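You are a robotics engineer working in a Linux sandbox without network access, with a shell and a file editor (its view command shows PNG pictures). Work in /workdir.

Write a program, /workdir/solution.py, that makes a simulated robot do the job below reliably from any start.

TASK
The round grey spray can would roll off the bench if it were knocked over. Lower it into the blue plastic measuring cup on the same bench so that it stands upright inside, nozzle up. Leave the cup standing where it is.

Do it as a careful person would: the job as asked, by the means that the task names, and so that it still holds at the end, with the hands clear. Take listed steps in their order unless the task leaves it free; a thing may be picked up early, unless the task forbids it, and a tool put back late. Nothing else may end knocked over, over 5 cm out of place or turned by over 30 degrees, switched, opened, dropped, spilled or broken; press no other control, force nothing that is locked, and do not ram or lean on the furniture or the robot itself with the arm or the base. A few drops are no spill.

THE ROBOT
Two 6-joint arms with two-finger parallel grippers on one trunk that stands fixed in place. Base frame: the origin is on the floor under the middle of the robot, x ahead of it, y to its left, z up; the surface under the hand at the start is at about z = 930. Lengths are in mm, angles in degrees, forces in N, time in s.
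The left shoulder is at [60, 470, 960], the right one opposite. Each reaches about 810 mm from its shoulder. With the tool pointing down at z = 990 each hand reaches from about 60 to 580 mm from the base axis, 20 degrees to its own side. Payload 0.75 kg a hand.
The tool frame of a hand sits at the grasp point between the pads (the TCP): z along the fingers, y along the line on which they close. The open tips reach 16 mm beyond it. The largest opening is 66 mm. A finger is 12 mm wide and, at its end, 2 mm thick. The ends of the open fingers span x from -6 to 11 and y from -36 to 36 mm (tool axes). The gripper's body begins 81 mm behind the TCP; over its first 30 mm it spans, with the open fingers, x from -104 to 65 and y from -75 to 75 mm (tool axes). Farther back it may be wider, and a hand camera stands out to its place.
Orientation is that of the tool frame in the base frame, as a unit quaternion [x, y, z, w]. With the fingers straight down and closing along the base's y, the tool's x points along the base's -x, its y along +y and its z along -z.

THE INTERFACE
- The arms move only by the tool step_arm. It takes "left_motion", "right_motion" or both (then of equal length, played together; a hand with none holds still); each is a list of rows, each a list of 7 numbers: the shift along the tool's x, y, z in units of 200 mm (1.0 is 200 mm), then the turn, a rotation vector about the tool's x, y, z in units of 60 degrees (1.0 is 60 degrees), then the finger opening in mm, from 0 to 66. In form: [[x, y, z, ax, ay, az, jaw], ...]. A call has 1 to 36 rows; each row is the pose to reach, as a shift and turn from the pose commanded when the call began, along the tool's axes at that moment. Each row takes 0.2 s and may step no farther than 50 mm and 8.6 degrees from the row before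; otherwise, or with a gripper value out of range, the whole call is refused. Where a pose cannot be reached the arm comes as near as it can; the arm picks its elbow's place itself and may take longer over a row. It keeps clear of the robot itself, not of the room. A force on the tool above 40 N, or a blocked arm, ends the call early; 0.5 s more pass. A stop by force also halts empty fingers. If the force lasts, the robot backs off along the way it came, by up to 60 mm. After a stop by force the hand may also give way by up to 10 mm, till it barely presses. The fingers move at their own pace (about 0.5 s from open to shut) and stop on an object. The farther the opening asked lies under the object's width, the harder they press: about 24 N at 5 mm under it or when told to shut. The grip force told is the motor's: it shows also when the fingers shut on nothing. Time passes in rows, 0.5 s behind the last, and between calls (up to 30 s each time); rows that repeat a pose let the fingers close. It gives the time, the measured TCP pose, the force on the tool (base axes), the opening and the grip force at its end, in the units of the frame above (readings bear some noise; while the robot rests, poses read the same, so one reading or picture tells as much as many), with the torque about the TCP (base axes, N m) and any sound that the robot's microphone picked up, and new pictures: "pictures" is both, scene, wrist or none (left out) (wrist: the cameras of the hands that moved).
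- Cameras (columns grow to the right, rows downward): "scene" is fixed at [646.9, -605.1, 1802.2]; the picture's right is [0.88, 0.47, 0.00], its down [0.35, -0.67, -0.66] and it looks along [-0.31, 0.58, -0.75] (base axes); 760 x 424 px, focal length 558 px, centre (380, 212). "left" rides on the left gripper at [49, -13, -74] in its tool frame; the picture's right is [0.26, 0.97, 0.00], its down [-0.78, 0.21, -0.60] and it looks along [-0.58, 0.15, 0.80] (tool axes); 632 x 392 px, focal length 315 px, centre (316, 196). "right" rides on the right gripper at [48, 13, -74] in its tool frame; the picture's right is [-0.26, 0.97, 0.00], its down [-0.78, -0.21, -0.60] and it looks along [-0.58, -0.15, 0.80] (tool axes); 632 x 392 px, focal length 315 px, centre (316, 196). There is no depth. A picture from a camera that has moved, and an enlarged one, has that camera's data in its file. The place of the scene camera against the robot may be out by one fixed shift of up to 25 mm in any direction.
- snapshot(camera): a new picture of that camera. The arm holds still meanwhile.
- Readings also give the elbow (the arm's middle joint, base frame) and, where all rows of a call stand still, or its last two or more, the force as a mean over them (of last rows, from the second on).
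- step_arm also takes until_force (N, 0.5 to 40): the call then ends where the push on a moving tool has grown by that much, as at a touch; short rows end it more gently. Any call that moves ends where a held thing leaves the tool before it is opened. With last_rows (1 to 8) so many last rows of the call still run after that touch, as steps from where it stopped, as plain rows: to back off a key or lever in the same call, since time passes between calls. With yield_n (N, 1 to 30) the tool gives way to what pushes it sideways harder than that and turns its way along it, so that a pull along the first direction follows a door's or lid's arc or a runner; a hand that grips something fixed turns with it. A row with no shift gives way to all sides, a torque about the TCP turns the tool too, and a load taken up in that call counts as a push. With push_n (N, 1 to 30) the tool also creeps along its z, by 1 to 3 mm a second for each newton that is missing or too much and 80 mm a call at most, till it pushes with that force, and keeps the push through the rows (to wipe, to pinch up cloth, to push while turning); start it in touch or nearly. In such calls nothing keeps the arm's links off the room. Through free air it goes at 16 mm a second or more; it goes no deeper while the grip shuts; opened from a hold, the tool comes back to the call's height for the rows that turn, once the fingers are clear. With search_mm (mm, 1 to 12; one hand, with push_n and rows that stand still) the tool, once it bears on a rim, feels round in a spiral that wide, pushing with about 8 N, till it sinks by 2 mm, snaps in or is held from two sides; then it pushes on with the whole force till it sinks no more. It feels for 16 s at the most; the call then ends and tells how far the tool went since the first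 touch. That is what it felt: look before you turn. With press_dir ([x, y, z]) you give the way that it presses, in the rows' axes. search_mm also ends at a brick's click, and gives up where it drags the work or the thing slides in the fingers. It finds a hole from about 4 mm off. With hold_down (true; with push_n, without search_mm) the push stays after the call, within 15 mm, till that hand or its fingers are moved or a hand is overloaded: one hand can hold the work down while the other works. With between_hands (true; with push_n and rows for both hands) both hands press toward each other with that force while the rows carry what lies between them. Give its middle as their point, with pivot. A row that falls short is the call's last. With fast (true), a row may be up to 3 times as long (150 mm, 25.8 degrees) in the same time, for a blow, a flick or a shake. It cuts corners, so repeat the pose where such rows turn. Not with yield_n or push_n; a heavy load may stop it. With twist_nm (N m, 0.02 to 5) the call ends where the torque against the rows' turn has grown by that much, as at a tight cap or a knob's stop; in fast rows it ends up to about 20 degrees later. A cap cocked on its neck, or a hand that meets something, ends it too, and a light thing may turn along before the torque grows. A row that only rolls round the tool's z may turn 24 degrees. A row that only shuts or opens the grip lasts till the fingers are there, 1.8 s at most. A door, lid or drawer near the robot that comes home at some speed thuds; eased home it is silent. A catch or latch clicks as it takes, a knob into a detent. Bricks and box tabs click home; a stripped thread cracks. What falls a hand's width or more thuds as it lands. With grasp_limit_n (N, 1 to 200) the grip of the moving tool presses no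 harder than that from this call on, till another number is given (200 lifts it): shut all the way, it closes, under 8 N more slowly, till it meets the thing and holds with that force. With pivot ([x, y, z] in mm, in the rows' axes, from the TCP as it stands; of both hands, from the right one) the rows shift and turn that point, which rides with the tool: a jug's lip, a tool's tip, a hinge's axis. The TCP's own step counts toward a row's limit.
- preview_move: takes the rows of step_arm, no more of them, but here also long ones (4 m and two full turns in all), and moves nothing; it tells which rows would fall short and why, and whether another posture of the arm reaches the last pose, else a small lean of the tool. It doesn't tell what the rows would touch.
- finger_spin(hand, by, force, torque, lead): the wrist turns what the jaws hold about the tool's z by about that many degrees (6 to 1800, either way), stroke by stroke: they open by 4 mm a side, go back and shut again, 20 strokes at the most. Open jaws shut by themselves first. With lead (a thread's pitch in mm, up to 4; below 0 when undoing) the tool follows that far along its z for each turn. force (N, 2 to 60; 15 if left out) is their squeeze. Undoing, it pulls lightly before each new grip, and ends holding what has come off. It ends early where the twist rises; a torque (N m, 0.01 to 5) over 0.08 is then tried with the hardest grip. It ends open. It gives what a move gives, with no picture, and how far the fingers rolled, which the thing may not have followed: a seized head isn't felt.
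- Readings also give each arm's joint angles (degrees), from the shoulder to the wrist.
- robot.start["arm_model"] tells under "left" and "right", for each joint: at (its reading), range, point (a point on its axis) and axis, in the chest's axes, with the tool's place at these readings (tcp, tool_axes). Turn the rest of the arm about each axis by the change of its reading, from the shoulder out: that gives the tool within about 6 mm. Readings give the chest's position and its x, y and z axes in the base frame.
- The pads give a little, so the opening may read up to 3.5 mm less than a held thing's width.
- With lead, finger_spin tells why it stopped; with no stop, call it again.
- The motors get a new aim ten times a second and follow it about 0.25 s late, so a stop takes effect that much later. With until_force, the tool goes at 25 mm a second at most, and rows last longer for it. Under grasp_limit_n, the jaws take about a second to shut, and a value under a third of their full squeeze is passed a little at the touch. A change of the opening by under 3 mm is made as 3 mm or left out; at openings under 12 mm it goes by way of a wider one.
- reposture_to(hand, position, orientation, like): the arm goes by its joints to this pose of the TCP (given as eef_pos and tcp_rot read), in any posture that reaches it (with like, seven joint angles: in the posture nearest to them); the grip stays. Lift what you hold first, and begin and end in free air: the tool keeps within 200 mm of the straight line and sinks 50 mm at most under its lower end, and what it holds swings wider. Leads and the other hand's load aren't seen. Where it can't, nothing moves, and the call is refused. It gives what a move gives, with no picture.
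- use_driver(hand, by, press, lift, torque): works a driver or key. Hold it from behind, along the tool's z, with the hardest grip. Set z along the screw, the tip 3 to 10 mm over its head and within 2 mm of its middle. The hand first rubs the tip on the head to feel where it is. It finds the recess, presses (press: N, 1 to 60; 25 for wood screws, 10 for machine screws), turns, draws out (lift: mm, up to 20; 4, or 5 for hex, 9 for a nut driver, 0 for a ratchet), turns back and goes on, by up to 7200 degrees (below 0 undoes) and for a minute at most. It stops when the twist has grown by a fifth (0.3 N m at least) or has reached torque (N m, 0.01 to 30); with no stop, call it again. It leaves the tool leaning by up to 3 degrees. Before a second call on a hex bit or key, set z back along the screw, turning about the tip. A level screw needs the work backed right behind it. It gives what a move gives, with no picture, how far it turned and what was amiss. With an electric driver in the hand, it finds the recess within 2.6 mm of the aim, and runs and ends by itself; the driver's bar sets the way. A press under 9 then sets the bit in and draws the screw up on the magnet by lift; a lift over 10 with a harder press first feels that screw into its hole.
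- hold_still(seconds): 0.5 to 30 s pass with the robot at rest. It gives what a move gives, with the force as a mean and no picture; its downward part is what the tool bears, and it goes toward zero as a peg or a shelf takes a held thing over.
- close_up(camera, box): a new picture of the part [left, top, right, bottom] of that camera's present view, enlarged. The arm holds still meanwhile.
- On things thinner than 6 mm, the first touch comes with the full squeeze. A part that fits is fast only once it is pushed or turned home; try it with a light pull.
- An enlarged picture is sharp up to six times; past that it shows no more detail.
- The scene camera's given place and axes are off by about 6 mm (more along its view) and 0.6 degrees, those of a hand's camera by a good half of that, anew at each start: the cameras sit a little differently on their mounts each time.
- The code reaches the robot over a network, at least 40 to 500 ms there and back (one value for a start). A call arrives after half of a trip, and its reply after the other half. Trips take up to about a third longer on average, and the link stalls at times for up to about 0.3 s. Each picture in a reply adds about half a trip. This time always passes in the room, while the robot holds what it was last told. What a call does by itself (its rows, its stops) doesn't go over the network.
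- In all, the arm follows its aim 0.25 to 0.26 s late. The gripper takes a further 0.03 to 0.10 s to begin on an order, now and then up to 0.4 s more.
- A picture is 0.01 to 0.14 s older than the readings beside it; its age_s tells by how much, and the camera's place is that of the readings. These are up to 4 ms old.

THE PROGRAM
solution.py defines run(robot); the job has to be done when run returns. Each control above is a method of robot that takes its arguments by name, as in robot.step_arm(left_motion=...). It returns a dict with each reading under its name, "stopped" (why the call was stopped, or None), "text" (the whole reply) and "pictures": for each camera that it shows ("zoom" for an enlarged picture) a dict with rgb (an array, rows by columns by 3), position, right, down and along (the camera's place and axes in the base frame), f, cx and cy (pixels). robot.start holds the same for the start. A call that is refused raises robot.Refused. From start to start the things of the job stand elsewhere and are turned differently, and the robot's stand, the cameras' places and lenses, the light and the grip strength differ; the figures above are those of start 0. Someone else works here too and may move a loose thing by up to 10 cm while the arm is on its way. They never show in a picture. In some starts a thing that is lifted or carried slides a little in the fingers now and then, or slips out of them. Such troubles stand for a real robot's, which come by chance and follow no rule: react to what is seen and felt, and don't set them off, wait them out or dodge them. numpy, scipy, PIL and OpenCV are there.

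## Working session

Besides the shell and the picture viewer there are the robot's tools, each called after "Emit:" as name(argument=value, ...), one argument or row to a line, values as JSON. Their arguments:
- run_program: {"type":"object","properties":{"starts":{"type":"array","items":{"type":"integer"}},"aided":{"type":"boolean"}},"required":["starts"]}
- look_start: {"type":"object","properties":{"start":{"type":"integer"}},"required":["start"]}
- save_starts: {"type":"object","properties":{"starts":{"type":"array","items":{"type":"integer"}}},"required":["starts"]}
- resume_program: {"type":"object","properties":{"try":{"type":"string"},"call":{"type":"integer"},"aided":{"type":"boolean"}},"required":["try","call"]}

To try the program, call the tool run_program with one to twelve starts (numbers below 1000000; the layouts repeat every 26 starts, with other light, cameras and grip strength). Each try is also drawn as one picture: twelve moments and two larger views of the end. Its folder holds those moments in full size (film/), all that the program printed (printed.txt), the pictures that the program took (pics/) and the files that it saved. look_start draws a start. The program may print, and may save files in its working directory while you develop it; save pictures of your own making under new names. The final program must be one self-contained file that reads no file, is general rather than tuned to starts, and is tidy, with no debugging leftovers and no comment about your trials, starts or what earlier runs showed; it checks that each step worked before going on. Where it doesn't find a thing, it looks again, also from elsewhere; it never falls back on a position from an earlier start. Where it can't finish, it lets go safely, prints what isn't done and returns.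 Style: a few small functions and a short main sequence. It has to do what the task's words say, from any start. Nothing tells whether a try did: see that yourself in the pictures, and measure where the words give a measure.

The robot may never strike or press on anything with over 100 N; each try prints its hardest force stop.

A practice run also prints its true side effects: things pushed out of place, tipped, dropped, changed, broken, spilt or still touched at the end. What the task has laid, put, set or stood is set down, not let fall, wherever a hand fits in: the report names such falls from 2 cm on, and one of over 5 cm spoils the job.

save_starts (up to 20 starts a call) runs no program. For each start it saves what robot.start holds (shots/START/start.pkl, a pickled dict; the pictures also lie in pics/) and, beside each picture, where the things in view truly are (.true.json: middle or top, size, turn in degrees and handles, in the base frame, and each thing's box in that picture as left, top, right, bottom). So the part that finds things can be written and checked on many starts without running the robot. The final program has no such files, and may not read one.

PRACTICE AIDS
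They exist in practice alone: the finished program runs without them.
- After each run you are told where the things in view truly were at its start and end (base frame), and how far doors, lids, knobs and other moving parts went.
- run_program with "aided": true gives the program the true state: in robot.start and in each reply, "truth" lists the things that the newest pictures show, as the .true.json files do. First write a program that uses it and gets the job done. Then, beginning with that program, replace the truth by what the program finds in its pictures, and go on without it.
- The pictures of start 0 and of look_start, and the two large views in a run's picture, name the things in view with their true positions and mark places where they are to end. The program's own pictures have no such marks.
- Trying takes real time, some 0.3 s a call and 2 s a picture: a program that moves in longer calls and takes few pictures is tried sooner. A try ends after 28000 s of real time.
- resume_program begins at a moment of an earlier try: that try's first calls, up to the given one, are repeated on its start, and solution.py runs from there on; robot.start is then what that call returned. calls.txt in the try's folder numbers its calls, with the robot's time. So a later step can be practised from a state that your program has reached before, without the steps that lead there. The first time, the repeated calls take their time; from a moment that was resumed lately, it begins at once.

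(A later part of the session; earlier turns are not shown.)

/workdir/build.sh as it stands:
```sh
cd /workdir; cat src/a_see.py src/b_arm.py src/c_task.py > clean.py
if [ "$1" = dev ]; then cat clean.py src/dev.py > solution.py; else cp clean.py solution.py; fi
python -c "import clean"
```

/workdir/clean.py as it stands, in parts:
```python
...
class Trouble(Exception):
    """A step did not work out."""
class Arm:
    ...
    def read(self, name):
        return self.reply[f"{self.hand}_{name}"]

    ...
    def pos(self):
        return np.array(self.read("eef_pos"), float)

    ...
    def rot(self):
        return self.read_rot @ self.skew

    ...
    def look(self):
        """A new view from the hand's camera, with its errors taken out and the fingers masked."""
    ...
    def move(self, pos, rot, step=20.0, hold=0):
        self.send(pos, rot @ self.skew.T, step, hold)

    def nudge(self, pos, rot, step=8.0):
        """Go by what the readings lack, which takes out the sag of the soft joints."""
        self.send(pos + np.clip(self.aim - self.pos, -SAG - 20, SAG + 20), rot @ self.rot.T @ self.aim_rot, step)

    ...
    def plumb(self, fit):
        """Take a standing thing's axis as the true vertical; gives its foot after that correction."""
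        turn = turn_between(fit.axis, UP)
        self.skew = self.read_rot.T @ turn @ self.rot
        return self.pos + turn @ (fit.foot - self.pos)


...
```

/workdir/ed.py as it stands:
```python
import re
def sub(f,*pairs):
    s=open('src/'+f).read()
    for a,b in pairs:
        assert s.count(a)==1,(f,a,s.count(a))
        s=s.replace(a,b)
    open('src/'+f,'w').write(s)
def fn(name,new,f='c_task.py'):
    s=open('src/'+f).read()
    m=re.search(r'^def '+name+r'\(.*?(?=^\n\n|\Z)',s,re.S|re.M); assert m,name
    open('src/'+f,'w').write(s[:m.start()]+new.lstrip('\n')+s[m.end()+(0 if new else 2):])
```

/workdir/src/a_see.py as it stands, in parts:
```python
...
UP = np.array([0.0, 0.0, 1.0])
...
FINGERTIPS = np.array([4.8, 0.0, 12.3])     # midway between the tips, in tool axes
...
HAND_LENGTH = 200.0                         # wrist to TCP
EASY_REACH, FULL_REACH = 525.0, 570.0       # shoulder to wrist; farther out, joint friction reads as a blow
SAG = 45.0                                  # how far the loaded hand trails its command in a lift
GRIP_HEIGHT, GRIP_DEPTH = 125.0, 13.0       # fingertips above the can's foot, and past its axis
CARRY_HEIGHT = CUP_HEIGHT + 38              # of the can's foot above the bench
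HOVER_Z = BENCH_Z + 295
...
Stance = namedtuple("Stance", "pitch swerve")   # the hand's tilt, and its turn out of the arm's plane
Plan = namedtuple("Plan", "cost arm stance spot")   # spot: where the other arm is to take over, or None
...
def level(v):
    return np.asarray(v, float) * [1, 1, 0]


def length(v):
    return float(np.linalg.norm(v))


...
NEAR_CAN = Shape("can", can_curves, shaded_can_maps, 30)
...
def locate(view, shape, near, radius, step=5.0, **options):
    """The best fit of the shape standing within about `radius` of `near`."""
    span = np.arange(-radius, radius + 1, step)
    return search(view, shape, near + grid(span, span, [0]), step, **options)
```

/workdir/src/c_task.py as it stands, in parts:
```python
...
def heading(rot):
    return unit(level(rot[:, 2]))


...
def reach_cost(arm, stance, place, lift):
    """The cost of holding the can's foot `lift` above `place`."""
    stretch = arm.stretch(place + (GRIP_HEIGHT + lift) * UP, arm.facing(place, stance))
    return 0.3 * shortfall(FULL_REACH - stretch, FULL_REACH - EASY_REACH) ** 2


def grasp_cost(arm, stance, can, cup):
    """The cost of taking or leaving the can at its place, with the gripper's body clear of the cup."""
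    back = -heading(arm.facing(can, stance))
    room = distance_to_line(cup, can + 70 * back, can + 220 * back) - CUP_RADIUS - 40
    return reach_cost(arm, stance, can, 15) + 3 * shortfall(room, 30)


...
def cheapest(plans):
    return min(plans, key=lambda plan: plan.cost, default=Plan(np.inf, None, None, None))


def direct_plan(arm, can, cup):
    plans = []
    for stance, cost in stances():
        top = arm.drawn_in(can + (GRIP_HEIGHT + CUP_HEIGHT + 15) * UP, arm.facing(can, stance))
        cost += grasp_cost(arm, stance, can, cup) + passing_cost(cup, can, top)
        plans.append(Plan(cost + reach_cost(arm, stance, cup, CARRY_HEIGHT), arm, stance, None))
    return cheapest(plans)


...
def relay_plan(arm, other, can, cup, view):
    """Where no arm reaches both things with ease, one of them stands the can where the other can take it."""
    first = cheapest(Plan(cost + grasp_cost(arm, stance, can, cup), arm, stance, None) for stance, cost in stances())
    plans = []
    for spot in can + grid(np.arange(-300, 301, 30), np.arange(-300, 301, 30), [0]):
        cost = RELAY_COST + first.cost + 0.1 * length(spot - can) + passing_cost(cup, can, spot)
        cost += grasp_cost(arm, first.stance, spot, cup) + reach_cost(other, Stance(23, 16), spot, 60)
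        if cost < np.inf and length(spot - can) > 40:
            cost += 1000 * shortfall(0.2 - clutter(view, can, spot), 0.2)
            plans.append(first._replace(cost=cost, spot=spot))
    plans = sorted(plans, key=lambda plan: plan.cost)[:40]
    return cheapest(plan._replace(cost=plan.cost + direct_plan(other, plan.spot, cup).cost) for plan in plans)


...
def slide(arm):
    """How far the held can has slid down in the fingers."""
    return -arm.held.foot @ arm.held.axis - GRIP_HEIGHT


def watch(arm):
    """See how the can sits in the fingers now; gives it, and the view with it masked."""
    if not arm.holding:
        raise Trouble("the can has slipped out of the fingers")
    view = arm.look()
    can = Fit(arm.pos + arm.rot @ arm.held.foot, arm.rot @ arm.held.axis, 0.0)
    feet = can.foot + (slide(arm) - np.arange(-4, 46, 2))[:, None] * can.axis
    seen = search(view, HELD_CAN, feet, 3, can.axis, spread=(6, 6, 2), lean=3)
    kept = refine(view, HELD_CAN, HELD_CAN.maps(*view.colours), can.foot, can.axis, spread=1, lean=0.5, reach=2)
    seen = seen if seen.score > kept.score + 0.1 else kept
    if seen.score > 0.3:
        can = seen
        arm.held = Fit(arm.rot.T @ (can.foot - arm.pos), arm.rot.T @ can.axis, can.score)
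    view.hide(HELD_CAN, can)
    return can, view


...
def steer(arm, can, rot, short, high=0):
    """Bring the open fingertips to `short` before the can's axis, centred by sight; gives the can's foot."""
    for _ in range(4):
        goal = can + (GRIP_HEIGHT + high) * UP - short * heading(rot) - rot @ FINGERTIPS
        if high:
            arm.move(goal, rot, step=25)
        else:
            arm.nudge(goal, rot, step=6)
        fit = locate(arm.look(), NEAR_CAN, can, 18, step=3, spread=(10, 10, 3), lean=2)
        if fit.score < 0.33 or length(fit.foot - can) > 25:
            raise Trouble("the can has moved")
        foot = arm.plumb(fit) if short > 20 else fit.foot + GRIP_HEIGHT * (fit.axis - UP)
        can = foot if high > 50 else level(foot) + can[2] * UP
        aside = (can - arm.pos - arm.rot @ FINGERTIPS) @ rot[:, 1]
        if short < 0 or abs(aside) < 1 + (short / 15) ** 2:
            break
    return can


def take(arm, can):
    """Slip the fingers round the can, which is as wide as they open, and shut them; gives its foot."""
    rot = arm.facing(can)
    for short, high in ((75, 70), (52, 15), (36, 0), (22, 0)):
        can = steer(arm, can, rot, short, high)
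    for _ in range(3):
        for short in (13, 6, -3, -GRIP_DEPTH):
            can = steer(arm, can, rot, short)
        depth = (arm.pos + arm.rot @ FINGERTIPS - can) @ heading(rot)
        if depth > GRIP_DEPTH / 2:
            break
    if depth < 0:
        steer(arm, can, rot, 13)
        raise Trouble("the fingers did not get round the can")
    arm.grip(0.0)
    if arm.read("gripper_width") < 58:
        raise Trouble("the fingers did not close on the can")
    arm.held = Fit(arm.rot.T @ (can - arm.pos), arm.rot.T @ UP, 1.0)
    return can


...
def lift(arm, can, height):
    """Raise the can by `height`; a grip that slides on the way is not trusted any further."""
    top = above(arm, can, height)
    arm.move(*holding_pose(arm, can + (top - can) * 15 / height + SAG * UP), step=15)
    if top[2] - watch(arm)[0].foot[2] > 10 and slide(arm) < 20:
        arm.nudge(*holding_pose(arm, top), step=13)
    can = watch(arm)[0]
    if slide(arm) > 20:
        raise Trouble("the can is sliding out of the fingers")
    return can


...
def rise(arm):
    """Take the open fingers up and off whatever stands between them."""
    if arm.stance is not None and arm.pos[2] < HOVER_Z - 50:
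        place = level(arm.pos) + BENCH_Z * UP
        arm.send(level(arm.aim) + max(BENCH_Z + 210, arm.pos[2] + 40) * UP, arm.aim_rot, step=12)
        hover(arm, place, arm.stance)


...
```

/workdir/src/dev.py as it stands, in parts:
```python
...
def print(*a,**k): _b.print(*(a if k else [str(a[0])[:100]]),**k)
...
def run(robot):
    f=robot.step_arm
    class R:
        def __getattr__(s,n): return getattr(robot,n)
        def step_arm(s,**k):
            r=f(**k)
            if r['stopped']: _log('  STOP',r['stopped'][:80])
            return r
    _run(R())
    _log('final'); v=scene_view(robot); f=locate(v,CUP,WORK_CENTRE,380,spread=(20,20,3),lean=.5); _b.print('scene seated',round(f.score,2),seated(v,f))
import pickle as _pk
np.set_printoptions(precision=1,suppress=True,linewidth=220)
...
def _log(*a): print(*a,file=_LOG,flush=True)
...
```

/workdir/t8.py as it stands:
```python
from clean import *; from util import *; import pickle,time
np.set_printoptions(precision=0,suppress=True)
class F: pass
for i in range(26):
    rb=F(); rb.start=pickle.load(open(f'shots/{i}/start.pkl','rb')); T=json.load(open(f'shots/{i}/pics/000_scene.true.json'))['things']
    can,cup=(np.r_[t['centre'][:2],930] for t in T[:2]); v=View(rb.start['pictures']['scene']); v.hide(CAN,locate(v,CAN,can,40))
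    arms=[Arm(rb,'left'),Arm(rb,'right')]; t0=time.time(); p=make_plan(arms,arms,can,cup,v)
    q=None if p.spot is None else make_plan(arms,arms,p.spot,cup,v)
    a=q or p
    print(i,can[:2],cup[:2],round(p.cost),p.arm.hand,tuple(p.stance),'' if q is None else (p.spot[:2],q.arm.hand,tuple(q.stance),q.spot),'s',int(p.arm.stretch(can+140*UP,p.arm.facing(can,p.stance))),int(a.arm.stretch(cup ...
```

```bash
cd /workdir && python - <<'E'
from ed import *
sub('c_task.py',(", default=Plan(np.inf, None, None, None))",")"),
("    plans = []\n    for spot in","    plans = [first._replace(cost=np.inf, spot=can)]\n    for spot in"),
("np.arange(-4, 46, 2)","np.arange(-4, 70, 2)"),
("reach_cost(arm, stance, can, 15)","reach_cost(arm, stance, can, 40)"),("reach_cost(other, Stance(23, 16), spot, 60)","reach_cost(other, Stance(23, 16), spot, 70)"),
("""        aside = (can - arm.pos - arm.rot @ FINGERTIPS) @ rot[:, 1]
        if short < 0 or abs(aside) < 1 + (short / 15) ** 2:
""","""        miss = can + (GRIP_HEIGHT + high) * UP - arm.pos - arm.rot @ FINGERTIPS
        slack = 1 + (short / 15) ** 2
        if abs(miss[2]) < 5 + slack and (short < 0 or abs(miss @ rot[:, 1]) < slack):
"""),
("BENCH_Z + 210, arm.pos[2] + 40)","BENCH_Z + 225, arm.pos[2] + 15)"),
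("and slide(arm) < 20:","and slide(arm) < SAFE_SLIDE:"),("if slide(arm) > 20:","if slide(arm) >= SAFE_SLIDE:"))
sub('a_see.py',("CARRY_HEIGHT =","SAFE_SLIDE = 22.0                           # of the can in the fingers, before it is taken anew\nCARRY_HEIGHT ="),("525.0, 570.0","525.0, 575.0"))
sub('dev.py',("\\n    _log('final')","\\n    #") ) if 0 else None
s=open('src/dev.py').read(); import re; s=re.sub(r"\n    _log\('final'\).*","",s); open('src/dev.py','w').write(s)
E
sh build.sh dev; sed -i 's/make_plan(arms,arms,/make_plan(arms,/g' t8.py; python t8.py | cut -d'[' -f1-4 | grep -vE '\] 80 (left|right)' | sed "s/\['.*//"; wc -l clean.py
```

```text
0 [ 422. -142.] [578. 121.] 254 right (23, 16) (array([362., -82.]), 'left', (17, 16), None) s 367 532 1.1 
2 [584. -78.] [586. 103.] 359 right (23, 16) (array([494.,  12.]), 'left', (14, 16), None) s 515 538 2.2 
5 [594. -49.] [500.  72.] 406 right (17, 16) (array([444., -49.]), 'left', (23, 16), None) s 526 523 0.7 
6 [582.   3.] [591. 167.] 320 left (11, 16)  s 535 506 1.1 []
7 [520. -64.] [555.  96.] 232 right (23, 16) (array([490.,  -4.]), 'left', (17, 16), None) s 478 528 1.1 
8 [456.  61.] [587. 186.] 89 left (20, 16)  s 430 519 0.0 
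9 [ 371. -123.] [404.  27.] 93 right (20, 16)  s 340 523 0.0 
10 [448. -33.] [366.  97.] 190 left (20, 30)  s 513 450 1.1 
11 [476. -45.] [411. 197.] 89 left (20, 16)  s 516 405 0.0 
13 [451. -46.] [347. 118.] 149 left (20, 30)  s 524 431 0.0 
17 [ 375. -119.] [425.  48.] 98 left (20, 16)  s 521 486 0.0 
18 [ 528. -203.] [485.  54.] 195 right (23, 16) (array([378., -83.]), 'left', (23, 16), None) s 410 524 0.5 
19 [465. -27.] [468.  91.] 168 left (20, 16)  s 496 486 0.0 
20 [387.  20.] [576. 180.] 81 left (23, 16)  s 426 522 0.0 
21 [500. -18.] [533. 219.] 82 left (23, 16)  s 518 478 0.0 
22 [ 376. -110.] [483.  96.] 89 left (20, 16)  s 514 492 0.0 
23 [418.   8.] [586. 198.] 82 left (23, 16)  s 451 522 0.0 
832 clean.py
```

Emit:
run_program(
  starts=[54,57,59,70,78,80,83,84,85,88,92,93],
  aided=true,
)

```text
start 54: the program ran to its end; ended at 119 s after 100 calls; force stops 0; side effects: none; picture: runs/014_start54/film.png
truly, at the start (base frame, mm): brake cleaner can middle [584.0, -78.0, 1027.0], turned -85.0 degrees; mixing cup middle [586.0, 103.0, 985.0], turned -12.0 degrees
truly, at the end (base frame, mm): brake cleaner can middle [593.0, 100.0, 1031.0], turned -63.0 degrees; mixing cup middle [587.0, 102.0, 985.0], turned -12.0 degrees
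truly, parts that move: spare hub bearing slides from 0 (shut) to 16 (open) mm: 0 at the start, 0 to 0 on the way, 0 at the end
Done: the can stands upright in the cup.

start 57: the program ran to its end; ended at 166 s after 101 calls; force stops 0; side effects: none; picture: runs/014_start57/film.png
truly, at the start (base frame, mm): brake cleaner can middle [594.0, -49.0, 1027.0], turned 165.0 degrees; mixing cup middle [500.0, 72.0, 985.0], turned 48.0 degrees; spare hub bearing middle [700.0, -441.0, 980.0], slid to 0.0 (shut 0.0, open 16.0)
truly, at the end (base frame, mm): brake cleaner can middle [494.0, 68.0, 1031.0], turned 172.0 degrees; mixing cup middle [500.0, 72.0, 985.0], turned 48.0 degrees
truly, parts that move: spare hub bearing slides from 0 (shut) to 16 (open) mm: 0 at the start, 0 to 0 on the way, 0 at the end
Done: the can stands upright in the cup.

start 59: the program ran to its end; ended at 110 s after 95 calls; force stops 0; side effects: none; picture: runs/014_start59/film.png
truly, at the start (base frame, mm): brake cleaner can middle [520.0, -64.0, 1027.0], turned -63.0 degrees; mixing cup middle [555.0, 96.0, 985.0], turned 51.0 degrees; spare hub bearing middle [586.0, -300.0, 980.0], slid to 0.0 (shut 0.0, open 16.0); wheel hub middle [586.0, -300.0, 956.0], turned -70.0 degrees
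truly, at the end (base frame, mm): brake cleaner can middle [554.0, 100.0, 1031.0], turned -37.0 degrees; mixing cup middle [555.0, 96.0, 985.0], turned 51.0 degrees; spare hub bearing middle [586.0, -300.0, 980.0], slid to 0.0 (shut 0.0, open 16.0); wheel hub middle [586.0, -300.0, 956.0], turned -70.0 degrees
truly, parts that move: spare hub bearing slides from 0 (shut) to 16 (open) mm: 0 at the start, 0 to 0 on the way, 0 at the end
Done: the can stands upright in the cup.

start 70: the program ran to its end; ended at 137 s after 116 calls; force stops 0; side effects: none; picture: runs/014_start70/film.png
truly, at the start (base frame, mm): brake cleaner can middle [528.0, -203.0, 1027.0], turned -63.0 degrees; mixing cup middle [485.0, 54.0, 985.0], turned -129.0 degrees; spare hub bearing middle [607.0, -500.0, 980.0], slid to 0.0 (shut 0.0, open 16.0); wheel hub middle [607.0, -500.0, 956.0], turned -70.0 degrees
truly, at the end (base frame, mm): brake cleaner can middle [483.0, 56.0, 1031.0], turned -38.0 degrees; mixing cup middle [485.0, 54.0, 985.0], turned -129.0 degrees; spare hub bearing middle [607.0, -500.0, 980.0], slid to 0.0 (shut 0.0, open 16.0); wheel hub middle [607.0, -500.0, 956.0], turned -70.0 degrees
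truly, parts that move: spare hub bearing slides from 0 (shut) to 16 (open) mm: 0 at the start, 0 to 0 on the way, 0 at the end
Done: the can stands upright in the cup.

start 78: the program ran to its end; ended at 163 s after 115 calls; force stops 0; side effects: none; picture: runs/014_start78/film.png
truly, at the start (base frame, mm): brake cleaner can middle [422.0, -142.0, 1027.0], turned 53.0 degrees; mixing cup middle [578.0, 121.0, 985.0], turned 115.0 degrees; spare hub bearing middle [550.0, -382.0, 980.0], slid to 0.0 (shut 0.0, open 16.0); wheel hub middle [550.0, -382.0, 956.0], turned -70.0 degrees
truly, at the end (base frame, mm): brake cleaner can middle [567.0, 118.0, 1031.0], turned 80.0 degrees; mixing cup middle [573.0, 119.0, 985.0], turned 115.0 degrees; spare hub bearing middle [550.0, -382.0, 980.0], slid to 0.0 (shut 0.0, open 16.0); wheel hub middle [550.0, -382.0, 956.0], turned -70.0 degrees
truly, parts that move: spare hub bearing slides from 0 (shut) to 16 (open) mm: 0 at the start, 0 to 0 on the way, 0 at the end
Done: the can stands upright in the cup.

start 80: the program ran to its end; ended at 127 s after 103 calls; force stops 0; side effects: none; picture: runs/014_start80/film.png
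truly, at the start (base frame, mm): brake cleaner can middle [584.0, -78.0, 1027.0], turned -85.0 degrees; mixing cup middle [586.0, 103.0, 985.0], turned -12.0 degrees
truly, at the end (base frame, mm): brake cleaner can middle [591.0, 97.0, 1031.0], turned -49.0 degrees; mixing cup middle [588.0, 103.0, 985.0], turned -13.0 degrees
truly, parts that move: spare hub bearing slides from 0 (shut) to 16 (open) mm: 0 at the start, 0 to 0 on the way, 0 at the end
Done: the can stands upright in the cup.

start 83: the program ran to its end; ended at 126 s after 106 calls; force stops 0; side effects: none; picture: runs/014_start83/film.png
truly, at the start (base frame, mm): brake cleaner can middle [594.0, -49.0, 1027.0], turned 165.0 degrees; mixing cup middle [500.0, 72.0, 985.0], turned 48.0 degrees; spare hub bearing middle [700.0, -441.0, 980.0], slid to 0.0 (shut 0.0, open 16.0)
truly, at the end (base frame, mm): brake cleaner can middle [493.0, 68.0, 1031.0], turned 178.0 degrees; mixing cup middle [499.0, 71.0, 985.0], turned 48.0 degrees
truly, parts that move: spare hub bearing slides from 0 (shut) to 16 (open) mm: 0 at the start, 0 to 0 on the way, 0 at the end
Done: the can stands upright in the cup.

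start 84: the program ran to its end; ended at 90 s after 58 calls; force stops 0; side effects: none; picture: runs/014_start84/film.png
truly, at the start (base frame, mm): brake cleaner can middle [582.0, 3.0, 1027.0], turned 82.0 degrees; mixing cup middle [591.0, 167.0, 985.0], turned 139.0 degrees
truly, at the end (base frame, mm): brake cleaner can middle [595.0, 162.0, 1031.0], turned 94.0 degrees; mixing cup middle [591.0, 167.0, 985.0], turned 139.0 degrees
truly, parts that move: spare hub bearing slides from 0 (shut) to 16 (open) mm: 0 at the start, 0 to 0 on the way, 0 at the end
Done: the can stands upright in the cup.

start 85: the program ran to its end; ended at 160 s after 100 calls; force stops 0; side effects: none; picture: runs/014_start85/film.png
truly, at the start (base frame, mm): brake cleaner can middle [520.0, -64.0, 1027.0], turned -63.0 degrees; mixing cup middle [555.0, 96.0, 985.0], turned 51.0 degrees; spare hub bearing middle [586.0, -300.0, 980.0], slid to 0.0 (shut 0.0, open 16.0); wheel hub middle [586.0, -300.0, 956.0], turned -70.0 degrees
truly, at the end (base frame, mm): brake cleaner can middle [554.0, 100.0, 1031.0], turned -36.0 degrees; mixing cup middle [555.0, 96.0, 985.0], turned 51.0 degrees; spare hub bearing middle [586.0, -300.0, 980.0], slid to 0.0 (shut 0.0, open 16.0); wheel hub middle [586.0, -300.0, 956.0], turned -70.0 degrees
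truly, parts that move: spare hub bearing slides from 0 (shut) to 16 (open) mm: 0 at the start, 0 to 0 on the way, 0 at the end
Done: the can stands upright in the cup.

start 88: the program ran to its end; ended at 126 s after 109 calls; force stops 0; side effects: none; picture: runs/014_start88/film.png
truly, at the start (base frame, mm): brake cleaner can middle [448.0, -33.0, 1027.0], turned 70.0 degrees; mixing cup middle [366.0, 97.0, 985.0], turned 157.0 degrees; spare hub bearing middle [484.0, -350.0, 980.0], slid to 0.0 (shut 0.0, open 16.0); wheel hub middle [484.0, -350.0, 956.0], turned -70.0 degrees
truly, at the end (base frame, mm): brake cleaner can middle [369.0, 100.0, 1031.0], turned 70.0 degrees; mixing cup middle [366.0, 97.0, 985.0], turned 157.0 degrees; spare hub bearing middle [484.0, -350.0, 980.0], slid to 0.0 (shut 0.0, open 16.0); wheel hub middle [484.0, -350.0, 956.0], turned -70.0 degrees
truly, parts that move: spare hub bearing slides from 0 (shut) to 16 (open) mm: 0 at the start, 0 to 0 on the way, 0 at the end
Done: the can stands upright in the cup.

start 92: the program ran to its end; ended at 114 s after 88 calls; force stops 0; side effects: none; picture: runs/014_start92/film.png
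truly, at the start (base frame, mm): brake cleaner can middle [436.0, -135.0, 1027.0], turned -72.0 degrees; mixing cup middle [361.0, 30.0, 985.0], turned 92.0 degrees; spare hub bearing middle [550.0, -423.0, 980.0], slid to 0.0 (shut 0.0, open 16.0); wheel hub middle [550.0, -423.0, 956.0], turned -70.0 degrees
truly, at the end (base frame, mm): brake cleaner can middle [355.0, 32.0, 1031.0], turned -48.0 degrees; mixing cup middle [361.0, 30.0, 985.0], turned 92.0 degrees; spare hub bearing middle [550.0, -423.0, 980.0], slid to 0.0 (shut 0.0, open 16.0); wheel hub middle [550.0, -423.0, 956.0], turned -70.0 degrees
truly, parts that move: spare hub bearing slides from 0 (shut) to 16 (open) mm: 0 at the start, 0 to 0 on the way, 0 at the end
the right arm stopped in row 8 (right hand): the held thing left the tool; the commanded pose is now
Done: the can stands upright in the cup.

start 93: the program ran to its end; ended at 75 s after 70 calls; force stops 0; side effects: none; picture: runs/014_start93/film.png
truly, at the start (base frame, mm): brake cleaner can middle [346.0, -100.0, 1027.0], turned -26.0 degrees; mixing cup middle [304.0, 32.0, 985.0], turned -162.0 degrees; spare hub bearing middle [484.0, -450.0, 980.0], slid to 0.0 (shut 0.0, open 16.0); wheel hub middle [484.0, -450.0, 956.0], turned -70.0 degrees
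truly, at the end (base frame, mm): brake cleaner can middle [310.0, 35.0, 1031.0], turned -2.0 degrees; mixing cup middle [304.0, 32.0, 985.0], turned -161.0 degrees; spare hub bearing middle [484.0, -450.0, 980.0], slid to 0.0 (shut 0.0, open 16.0); wheel hub middle [484.0, -450.0, 956.0], turned -70.0 degrees
truly, parts that move: spare hub bearing slides from 0 (shut) to 16 (open) mm: 0 at the start, 0 to 0 on the way, 0 at the end
Done: the can stands upright in the cup.
```

```bash
cd /workdir && python st.py 014 | cut -c1-190; wc -l src/*.py; grep -c '^def watch' clean.py; grep '^def \|^class ' clean.py | awk '{print $2}' | cut -d'(' -f1 | xargs
```

```text
54 Scup70 Scan72 Hcup41 Hcan84 Tcan66 held49 rim97 Htop67 F28 s551 off 7/-2 tilt 0 5 3 0
57 Scup74 Scan89 Hcup41 Hcan83 Tcan67 held52 rim84 Htop67 F25 s536 off 4/12 tilt 0 3 2 0
59 Scup63 Scan99 Hcup48 Hcan79 Tcan71 held51 rim81 Htop66 F26 s537 off 3/13 tilt 0 4 2 1
70 Scup76 Scan70 Hcup51 Hcan71 Tcan68 held48 rim83 Htop57 F26 s533 off 2/11 tilt 6 3 2 0 can:take9 can:take11
78 Scup78 Scan81 Hcup53 Hcan53 Tcan60 held47 rim66 Htop56 F26 s537 off 7/11 tilt 5 3 3 0 can:take9 can:take8 can:take5 cup:lower2 cup:lower2
80 Scup71 Scan93 Hcup36 Hcan74 Tcan54 held48 rim83 Htop70 F27 s546 off 6/-1 tilt 1 5 2 0 can:rise5
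83 Scup51 Scan74 Hcup45 Hcan81 Tcan74 held59 rim84 Htop60 F24 s537 off 5/10 tilt 0 4 2 0
84 Scup80 Scan100 Hcup56 Hcan96 Tcan72 held59 rim81 Htop74 F28 s546 off 2/15 tilt 0 3 1 0
85 Scup74 Scan64 Hcup49 Hcan61 Tcan54 held49 rim79 Htop66 F27 s543 off 2/13 tilt 0 3 2 1 can:take4
88 Scup61 Scan84 Hcup45 Hcan86 Tcan57 held57 rim72 Htop65 F22 s543 off 1/14 tilt 5 4 2 0 can:take10 can:take10
92 Scup91 Scan91 Hcup45 Hcan66 Tcan57 held47 rim81 Htop66 F21 s523 off 2/7 tilt 0 3 2 0
93 Scup60 Scan74 Hcup43 Hcan84 Tcan56 held54 rim71 Htop79 F23 s521 off 8/-2 tilt 6 6 3 0 can:take10 can:take7 can:take4 can:take6 can:take4 can:take5 can:take9
  254 src/a_see.py
  145 src/b_arm.py
  433 src/c_task.py
   49 src/dev.py
   13 src/fake.py
  894 total
1
unit level length angle turn_between grid ramp flanks ring dome can_curves held_can_curves can_top_curves cup_curves rim_curves can_maps shaded_can_maps cup_maps sample View: find_edges refine search locate fingers finger_edges Trouble Arm: heading distance_to_line shortfall reach_cost grasp_cost passing_cost stances cheapest direct_plan clutter relay_plan make_plan scene_view hover park seated overviews survey inspect slide watch steer take holding_pose carry above lift travel refind_cup see_rim bring_over centre_over lower let_go set_down rise withdraw hand_over insert prepare transfer run
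```

```bash
cd /workdir && cat > t15.py <<'E'
import glob,re,sys,numpy as np
for f in [f for g in sys.argv[1:] for f in sorted(glob.glob('runs/%s*/log.txt'%g))]:
    o=None
    for l in open(f):
        if l.startswith('take'): o=[]; hand=l.split()[1]; continue
        if o is None: continue
        m=re.match(r'\s+send (\w) \S+ \[(.*?)\] lag \[(.*?)\] F \[(.*?)\] s (\d+) w (\S+).*?\[(.*?)\]/(\d+) ',l)
        if m: p=np.array(m.group(2).split(),float); c=np.array(m.group(7).split(','),float); t=int(m.group(8)); w=m.group(6)
        m=re.match(r'\s+see (\d+) \w+ \S+ \[(.*?)\]',l)
        if m: o.append((int(m.group(1)),p,c,t,w))
        if not l.startswith(' '):
            if max(x[3] for x in o)>=3:
                k=[i for i,x in enumerate(o) if x[3]>=3][0]; h=o[k][1]-o[0][1]; h[2]=0; h/=np.linalg.norm(h); y=np.array([-h[1],h[0],0])
                print(f[6:-8],hand,'w',o[k][4],*['| v%d hand %.1f %.1f z%.0f can %.0f %.0f t%d'%(x[0],(x[1]-o[k][1])@h,(x[1]-o[k][1])@y,x[1][2]-o[k][1][2],(x[2]-o[0][2])@h,(x[2]-o[0][2])@y,x[3]) for x in o[k-2:k+1]+o[-1:]])
            o=None
E
python t15.py 011 012 013 014
```

```text
11_start47 left w 66.0 | v13 hand -24.5 4.2 z-5 can 0 0 t0 | v14 hand -13.7 2.8 z-3 can 3 0 t0 | v15 hand 0.0 0.0 z0 can 12 -2 t6 | v15 hand 0.0 0.0 z0 can 12 -2 t6
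13_start67 right w 66.1 | v12 hand -23.8 -1.5 z-3 can 0 0 t0 | v13 hand -13.9 -0.5 z-2 can 3 0 t1 | v14 hand 0.0 0.0 z0 can 13 1 t7 | v18 hand -2.3 4.4 z11 can 2 5 t0
14_start70 left w 65.9 | v30 hand -20.6 -1.0 z-2 can 0 0 t0 | v31 hand -12.3 -0.7 z-1 can 2 1 t1 | v32 hand 0.0 0.0 z0 can 11 1 t6 | v38 hand -2.1 2.3 z-2 can 1 3 t0
14_start78 right w 65.9 | v11 hand -20.3 -0.4 z-2 can 0 0 t0 | v12 hand -11.4 -0.7 z-2 can 1 0 t0 | v13 hand 0.0 0.0 z0 can 10 1 t5 | v19 hand -4.4 4.0 z-3 can -2 3 t0
14_start88 left w 66.0 | v27 hand -20.6 -0.6 z-2 can 0 0 t0 | v28 hand -13.6 -0.8 z-2 can 1 -1 t0 | v29 hand 0.0 0.0 z0 can 11 -0 t5 | v35 hand 2.2 2.1 z-2 can 8 2 t0
14_start93 right w 66.0 | v11 hand -21.1 -1.8 z-1 can 0 0 t0 | v12 hand -13.0 -1.2 z-2 can 2 -0 t1 | v13 hand 0.0 0.0 z0 can 12 1 t6 | v21 hand -7.4 3.1 z4 can 7 5 t3
```

```bash
cd /workdir && python - <<'E'
from ed import *
fn('steer','''
def steer(arm, can, rot, short, high):
    """Bring the open fingertips `short` of the can's axis and `high` over the grip, centred by sight.

    Gives the can's foot as it is then seen.
    """
    height, slack = GRIP_HEIGHT + high, 1 + (short / 15) ** 2
    for _ in range(4):
        goal = can + height * UP - short * heading(rot) - rot @ FINGERTIPS
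        if short > 40:
            arm.move(goal, rot, step=25)
        else:
            arm.nudge(goal, rot, step=6)
        fit = locate(arm.look(), NEAR_CAN, can, 18, step=3, spread=(10, 10, 3), lean=2)
        if fit.score < 0.33 or length(fit.foot - can) > 25:
            raise Trouble("the can has moved")
        foot = arm.plumb(fit) if short > 20 else fit.foot + height * (fit.axis - UP)
        can = foot if short > 40 else level(foot) + can[2] * UP
        miss = can + height * UP - arm.pos - arm.rot @ FINGERTIPS
        if abs(miss[2]) < 5 + slack and (short < 0 or abs(miss @ rot[:, 1]) < slack):
            break
    return can
''')
sub('c_task.py',('''    """Slip the fingers round the can, which is as wide as they open, and shut them; gives its foot."""''','''    """Slip the fingers round the can and shut them; gives its foot.

    The can is as wide as they open, so they pass it slanting downward: rubbing then doesn't tip it.
    """'''),
("((75, 70), (52, 15), (36, 0), (22, 0))","((75, 70), (52, 32), (36, 22), (22, 22))"),
("""        for short in (13, 6, -3, -GRIP_DEPTH):
            can = steer(arm, can, rot, short)""","""        for short, high in ((13, 22), (6, 22), (-3, 15), (-GRIP_DEPTH, 0)):
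            can = steer(arm, can, rot, short, high)"""),
("steer(arm, can, rot, 13)","steer(arm, can, rot, 13, 22)"))
E
sh build.sh dev
```

```text
(no output)
```

Emit:
run_program(
  starts=[47,67,70,78,88,93,94,95,97,98],
  aided=true,
)

```text
start 47: the program ran to its end; ended at 74 s after 58 calls; force stops 0; side effects: none; picture: runs/015_start47/film.png
truly, at the start (base frame, mm): brake cleaner can middle [500.0, -18.0, 1027.0], turned 0.0 degrees; mixing cup middle [533.0, 219.0, 985.0], turned 157.0 degrees; spare hub bearing middle [550.0, -370.0, 980.0], slid to 0.0 (shut 0.0, open 16.0); wheel hub middle [550.0, -370.0, 956.0], turned -70.0 degrees
truly, at the end (base frame, mm): brake cleaner can middle [531.0, 212.0, 1031.0], turned 23.0 degrees; mixing cup middle [533.0, 219.0, 985.0], turned 157.0 degrees; spare hub bearing middle [550.0, -370.0, 980.0], slid to 0.0 (shut 0.0, open 16.0); wheel hub middle [550.0, -370.0, 956.0], turned -70.0 degrees
truly, parts that move: spare hub bearing slides from 0 (shut) to 16 (open) mm: 0 at the start, 0 to 0 on the way, 0 at the end
Done: the can stands upright in the cup.

start 67: the program ran to its end; ended at 74 s after 58 calls; force stops 0; side effects: none; picture: runs/015_start67/film.png
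truly, at the start (base frame, mm): brake cleaner can middle [346.0, -100.0, 1027.0], turned -26.0 degrees; mixing cup middle [304.0, 32.0, 985.0], turned -162.0 degrees; spare hub bearing middle [484.0, -450.0, 980.0], slid to 0.0 (shut 0.0, open 16.0); wheel hub middle [484.0, -450.0, 956.0], turned -70.0 degrees
truly, at the end (base frame, mm): brake cleaner can middle [310.0, 36.0, 1031.0], turned -15.0 degrees; mixing cup middle [304.0, 32.0, 985.0], turned -161.0 degrees; spare hub bearing middle [484.0, -450.0, 980.0], slid to 0.0 (shut 0.0, open 16.0); wheel hub middle [484.0, -450.0, 956.0], turned -70.0 degrees
truly, parts that move: spare hub bearing slides from 0 (shut) to 16 (open) mm: 0 at the start, 0 to 0 on the way, 0 at the end
Done: the can stands upright in the cup.

start 70: the program ran to its end; ended at 130 s after 111 calls; force stops 0; side effects: none; picture: runs/015_start70/film.png
truly, at the start (base frame, mm): brake cleaner can middle [528.0, -203.0, 1027.0], turned -63.0 degrees; mixing cup middle [485.0, 54.0, 985.0], turned -129.0 degrees; spare hub bearing middle [607.0, -500.0, 980.0], slid to 0.0 (shut 0.0, open 16.0); wheel hub middle [607.0, -500.0, 956.0], turned -70.0 degrees
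truly, at the end (base frame, mm): brake cleaner can middle [481.0, 57.0, 1031.0], turned -25.0 degrees; mixing cup middle [485.0, 54.0, 985.0], turned -129.0 degrees; spare hub bearing middle [607.0, -500.0, 980.0], slid to 0.0 (shut 0.0, open 16.0); wheel hub middle [607.0, -500.0, 956.0], turned -70.0 degrees
truly, parts that move: spare hub bearing slides from 0 (shut) to 16 (open) mm: 0 at the start, 0 to 0 on the way, 0 at the end
Done: the can stands upright in the cup.

start 78: the program ran to its end; ended at 150 s after 102 calls; force stops 0; side effects: none; picture: runs/015_start78/film.png
truly, at the start (base frame, mm): brake cleaner can middle [422.0, -142.0, 1027.0], turned 53.0 degrees; mixing cup middle [578.0, 121.0, 985.0], turned 115.0 degrees; spare hub bearing middle [550.0, -382.0, 980.0], slid to 0.0 (shut 0.0, open 16.0); wheel hub middle [550.0, -382.0, 956.0], turned -70.0 degrees
truly, at the end (base frame, mm): brake cleaner can middle [567.0, 116.0, 1031.0], turned 86.0 degrees; mixing cup middle [573.0, 119.0, 985.0], turned 114.0 degrees; spare hub bearing middle [550.0, -382.0, 980.0], slid to 0.0 (shut 0.0, open 16.0); wheel hub middle [550.0, -382.0, 956.0], turned -70.0 degrees
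truly, parts that move: spare hub bearing slides from 0 (shut) to 16 (open) mm: 0 at the start, 0 to 0 on the way, 0 at the end
Done: the can stands upright in the cup.

start 88: the program ran to its end; ended at 118 s after 102 calls; force stops 0; side effects: none; picture: runs/015_start88/film.png
truly, at the start (base frame, mm): brake cleaner can middle [448.0, -33.0, 1027.0], turned 70.0 degrees; mixing cup middle [366.0, 97.0, 985.0], turned 157.0 degrees; spare hub bearing middle [484.0, -350.0, 980.0], slid to 0.0 (shut 0.0, open 16.0); wheel hub middle [484.0, -350.0, 956.0], turned -70.0 degrees
truly, at the end (base frame, mm): brake cleaner can middle [370.0, 99.0, 1031.0], turned 87.0 degrees; mixing cup middle [366.0, 97.0, 985.0], turned 157.0 degrees; spare hub bearing middle [484.0, -350.0, 980.0], slid to 0.0 (shut 0.0, open 16.0); wheel hub middle [484.0, -350.0, 956.0], turned -70.0 degrees
truly, parts that move: spare hub bearing slides from 0 (shut) to 16 (open) mm: 0 at the start, 0 to 0 on the way, 0 at the end
Done: the can stands upright in the cup.

start 93: the program ran to its end; ended at 66 s after 56 calls; force stops 0; side effects: none; picture: runs/015_start93/film.png
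truly, at the start (base frame, mm): brake cleaner can middle [346.0, -100.0, 1027.0], turned -26.0 degrees; mixing cup middle [304.0, 32.0, 985.0], turned -162.0 degrees; spare hub bearing middle [484.0, -450.0, 980.0], slid to 0.0 (shut 0.0, open 16.0); wheel hub middle [484.0, -450.0, 956.0], turned -70.0 degrees
truly, at the end (base frame, mm): brake cleaner can middle [310.0, 36.0, 1031.0], turned -19.0 degrees; mixing cup middle [304.0, 32.0, 985.0], turned -161.0 degrees; spare hub bearing middle [484.0, -450.0, 980.0], slid to 0.0 (shut 0.0, open 16.0); wheel hub middle [484.0, -450.0, 956.0], turned -70.0 degrees
truly, parts that move: spare hub bearing slides from 0 (shut) to 16 (open) mm: 0 at the start, 0 to 0 on the way, 0 at the end
Done: the can stands upright in the cup.

start 94: the program ran to its end; ended at 66 s after 60 calls; force stops 0; side effects: none; picture: runs/015_start94/film.png
truly, at the start (base frame, mm): brake cleaner can middle [342.0, -120.0, 1027.0], turned 146.0 degrees; mixing cup middle [527.0, -109.0, 985.0], turned -69.0 degrees; spare hub bearing middle [550.0, -489.0, 980.0], slid to 0.0 (shut 0.0, open 16.0); wheel hub middle [550.0, -489.0, 956.0], turned -70.0 degrees
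truly, at the end (base frame, mm): brake cleaner can middle [524.0, -108.0, 1031.0], turned 129.0 degrees; mixing cup middle [527.0, -109.0, 985.0], turned -69.0 degrees; spare hub bearing middle [550.0, -489.0, 980.0], slid to 0.0 (shut 0.0, open 16.0); wheel hub middle [550.0, -489.0, 956.0], turned -70.0 degrees
truly, parts that move: spare hub bearing slides from 0 (shut) to 16 (open) mm: 0 at the start, 0 to 0 on the way, 0 at the end
Done: the can stands upright in the cup.

start 95: the program ran to its end; ended at 84 s after 58 calls; force stops 0; side effects: none; picture: runs/015_start95/film.png
truly, at the start (base frame, mm): brake cleaner can middle [375.0, -119.0, 1027.0], turned -4.0 degrees; mixing cup middle [425.0, 48.0, 985.0], turned -11.0 degrees; spare hub bearing middle [550.0, -425.0, 980.0], slid to 0.0 (shut 0.0, open 16.0); wheel hub middle [550.0, -425.0, 956.0], turned -70.0 degrees
truly, at the end (base frame, mm): brake cleaner can middle [425.0, 45.0, 1031.0], turned 9.0 degrees; mixing cup middle [425.0, 48.0, 985.0], turned -11.0 degrees; spare hub bearing middle [550.0, -425.0, 980.0], slid to 0.0 (shut 0.0, open 16.0); wheel hub middle [550.0, -425.0, 956.0], turned -70.0 degrees
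truly, parts that move: spare hub bearing slides from 0 (shut) to 16 (open) mm: 0 at the start, 0 to 0 on the way, 0 at the end
Done: the can stands upright in the cup.

start 97: the program ran to its end; ended at 80 s after 53 calls; force stops 0; side effects: none; picture: runs/015_start97/film.png
truly, at the start (base frame, mm): brake cleaner can middle [465.0, -27.0, 1027.0], turned -138.0 degrees; mixing cup middle [468.0, 91.0, 985.0], turned 98.0 degrees; spare hub bearing middle [550.0, -267.0, 980.0], slid to 0.0 (shut 0.0, open 16.0); wheel hub middle [550.0, -267.0, 956.0], turned -70.0 degrees
truly, at the end (base frame, mm): brake cleaner can middle [468.0, 88.0, 1031.0], turned -134.0 degrees; mixing cup middle [468.0, 91.0, 985.0], turned 98.0 degrees; spare hub bearing middle [550.0, -267.0, 980.0], slid to 0.0 (shut 0.0, open 16.0); wheel hub middle [550.0, -267.0, 956.0], turned -70.0 degrees
truly, parts that move: spare hub bearing slides from 0 (shut) to 16 (open) mm: 0 at the start, 0 to 0 on the way, 0 at the end
Done: the can stands upright in the cup.

start 98: the program ran to its end; ended at 86 s after 58 calls; force stops 0; side effects: none; picture: runs/015_start98/film.png
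truly, at the start (base frame, mm): brake cleaner can middle [387.0, 20.0, 1027.0], turned -7.0 degrees; mixing cup middle [576.0, 180.0, 985.0], turned -109.0 degrees; spare hub bearing middle [550.0, -292.0, 980.0], slid to 0.0 (shut 0.0, open 16.0); wheel hub middle [550.0, -292.0, 956.0], turned -70.0 degrees
truly, at the end (base frame, mm): brake cleaner can middle [574.0, 182.0, 1031.0], turned 21.0 degrees; mixing cup middle [576.0, 180.0, 985.0], turned -109.0 degrees; spare hub bearing middle [550.0, -292.0, 980.0], slid to 0.0 (shut 0.0, open 16.0); wheel hub middle [550.0, -292.0, 956.0], turned -70.0 degrees
truly, parts that move: spare hub bearing slides from 0 (shut) to 16 (open) mm: 0 at the start, 0 to 0 on the way, 0 at the end
Done: the can stands upright in the cup.
```

```bash
cd /workdir && python st.py 015 | cut -c1-150; rm -rf src_015; cp -r src src_015; sh build.sh; grep -c truth solution.py
```

```text
47 Scup75 Scan100 Hcup53 Hcan93 Tcan77 held63 rim72 Htop64 F21 s560 off 2/9 tilt 1 3 2 0
67 Scup80 Scan73 Hcup46 Hcan77 Tcan56 held49 rim72 Htop70 F23 s522 off 5/-8 tilt 1 4 2 0
70 Scup78 Scan69 Hcup53 Hcan69 Tcan71 held51 rim80 Htop59 F25 s533 off 3/10 tilt 0 3 2 0
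78 Scup78 Scan81 Hcup55 Hcan50 Tcan59 held46 rim72 Htop59 F23 s537 off 5/10 tilt 0 3 2 0 cup:lower3 cup:lower3
88 Scup61 Scan84 Hcup47 Hcan86 Tcan56 held55 rim73 Htop57 F23 s543 off 3/12 tilt 0 4 1 0
93 Scup60 Scan74 Hcup47 Hcan85 Tcan53 held42 rim76 Htop72 F25 s521 off 7/-2 tilt 4 4 3 0 can:take7 can:take7
94 Scup74 Scan73 Hcup60 Hcan60 Tcan39 held34 rim86 Htop49 F27 s528 off 3/-1 tilt 0 2 2 0
95 Scup71 Scan100 Hcup44 Hcan89 Tcan71 held57 rim79 Htop61 F26 s540 off 1/11 tilt 0 4 2 0
97 Scup44 Scan60 Hcup42 Hcan88 Tcan65 held57 rim62 Htop60 F24 s558 off 2/6 tilt 0 1 2 0
98 Scup36 Scan79 Hcup50 Hcan97 Tcan77 held64 rim86 Htop64 F27 s529 off 2/12 tilt 1 3 2 0
0
```

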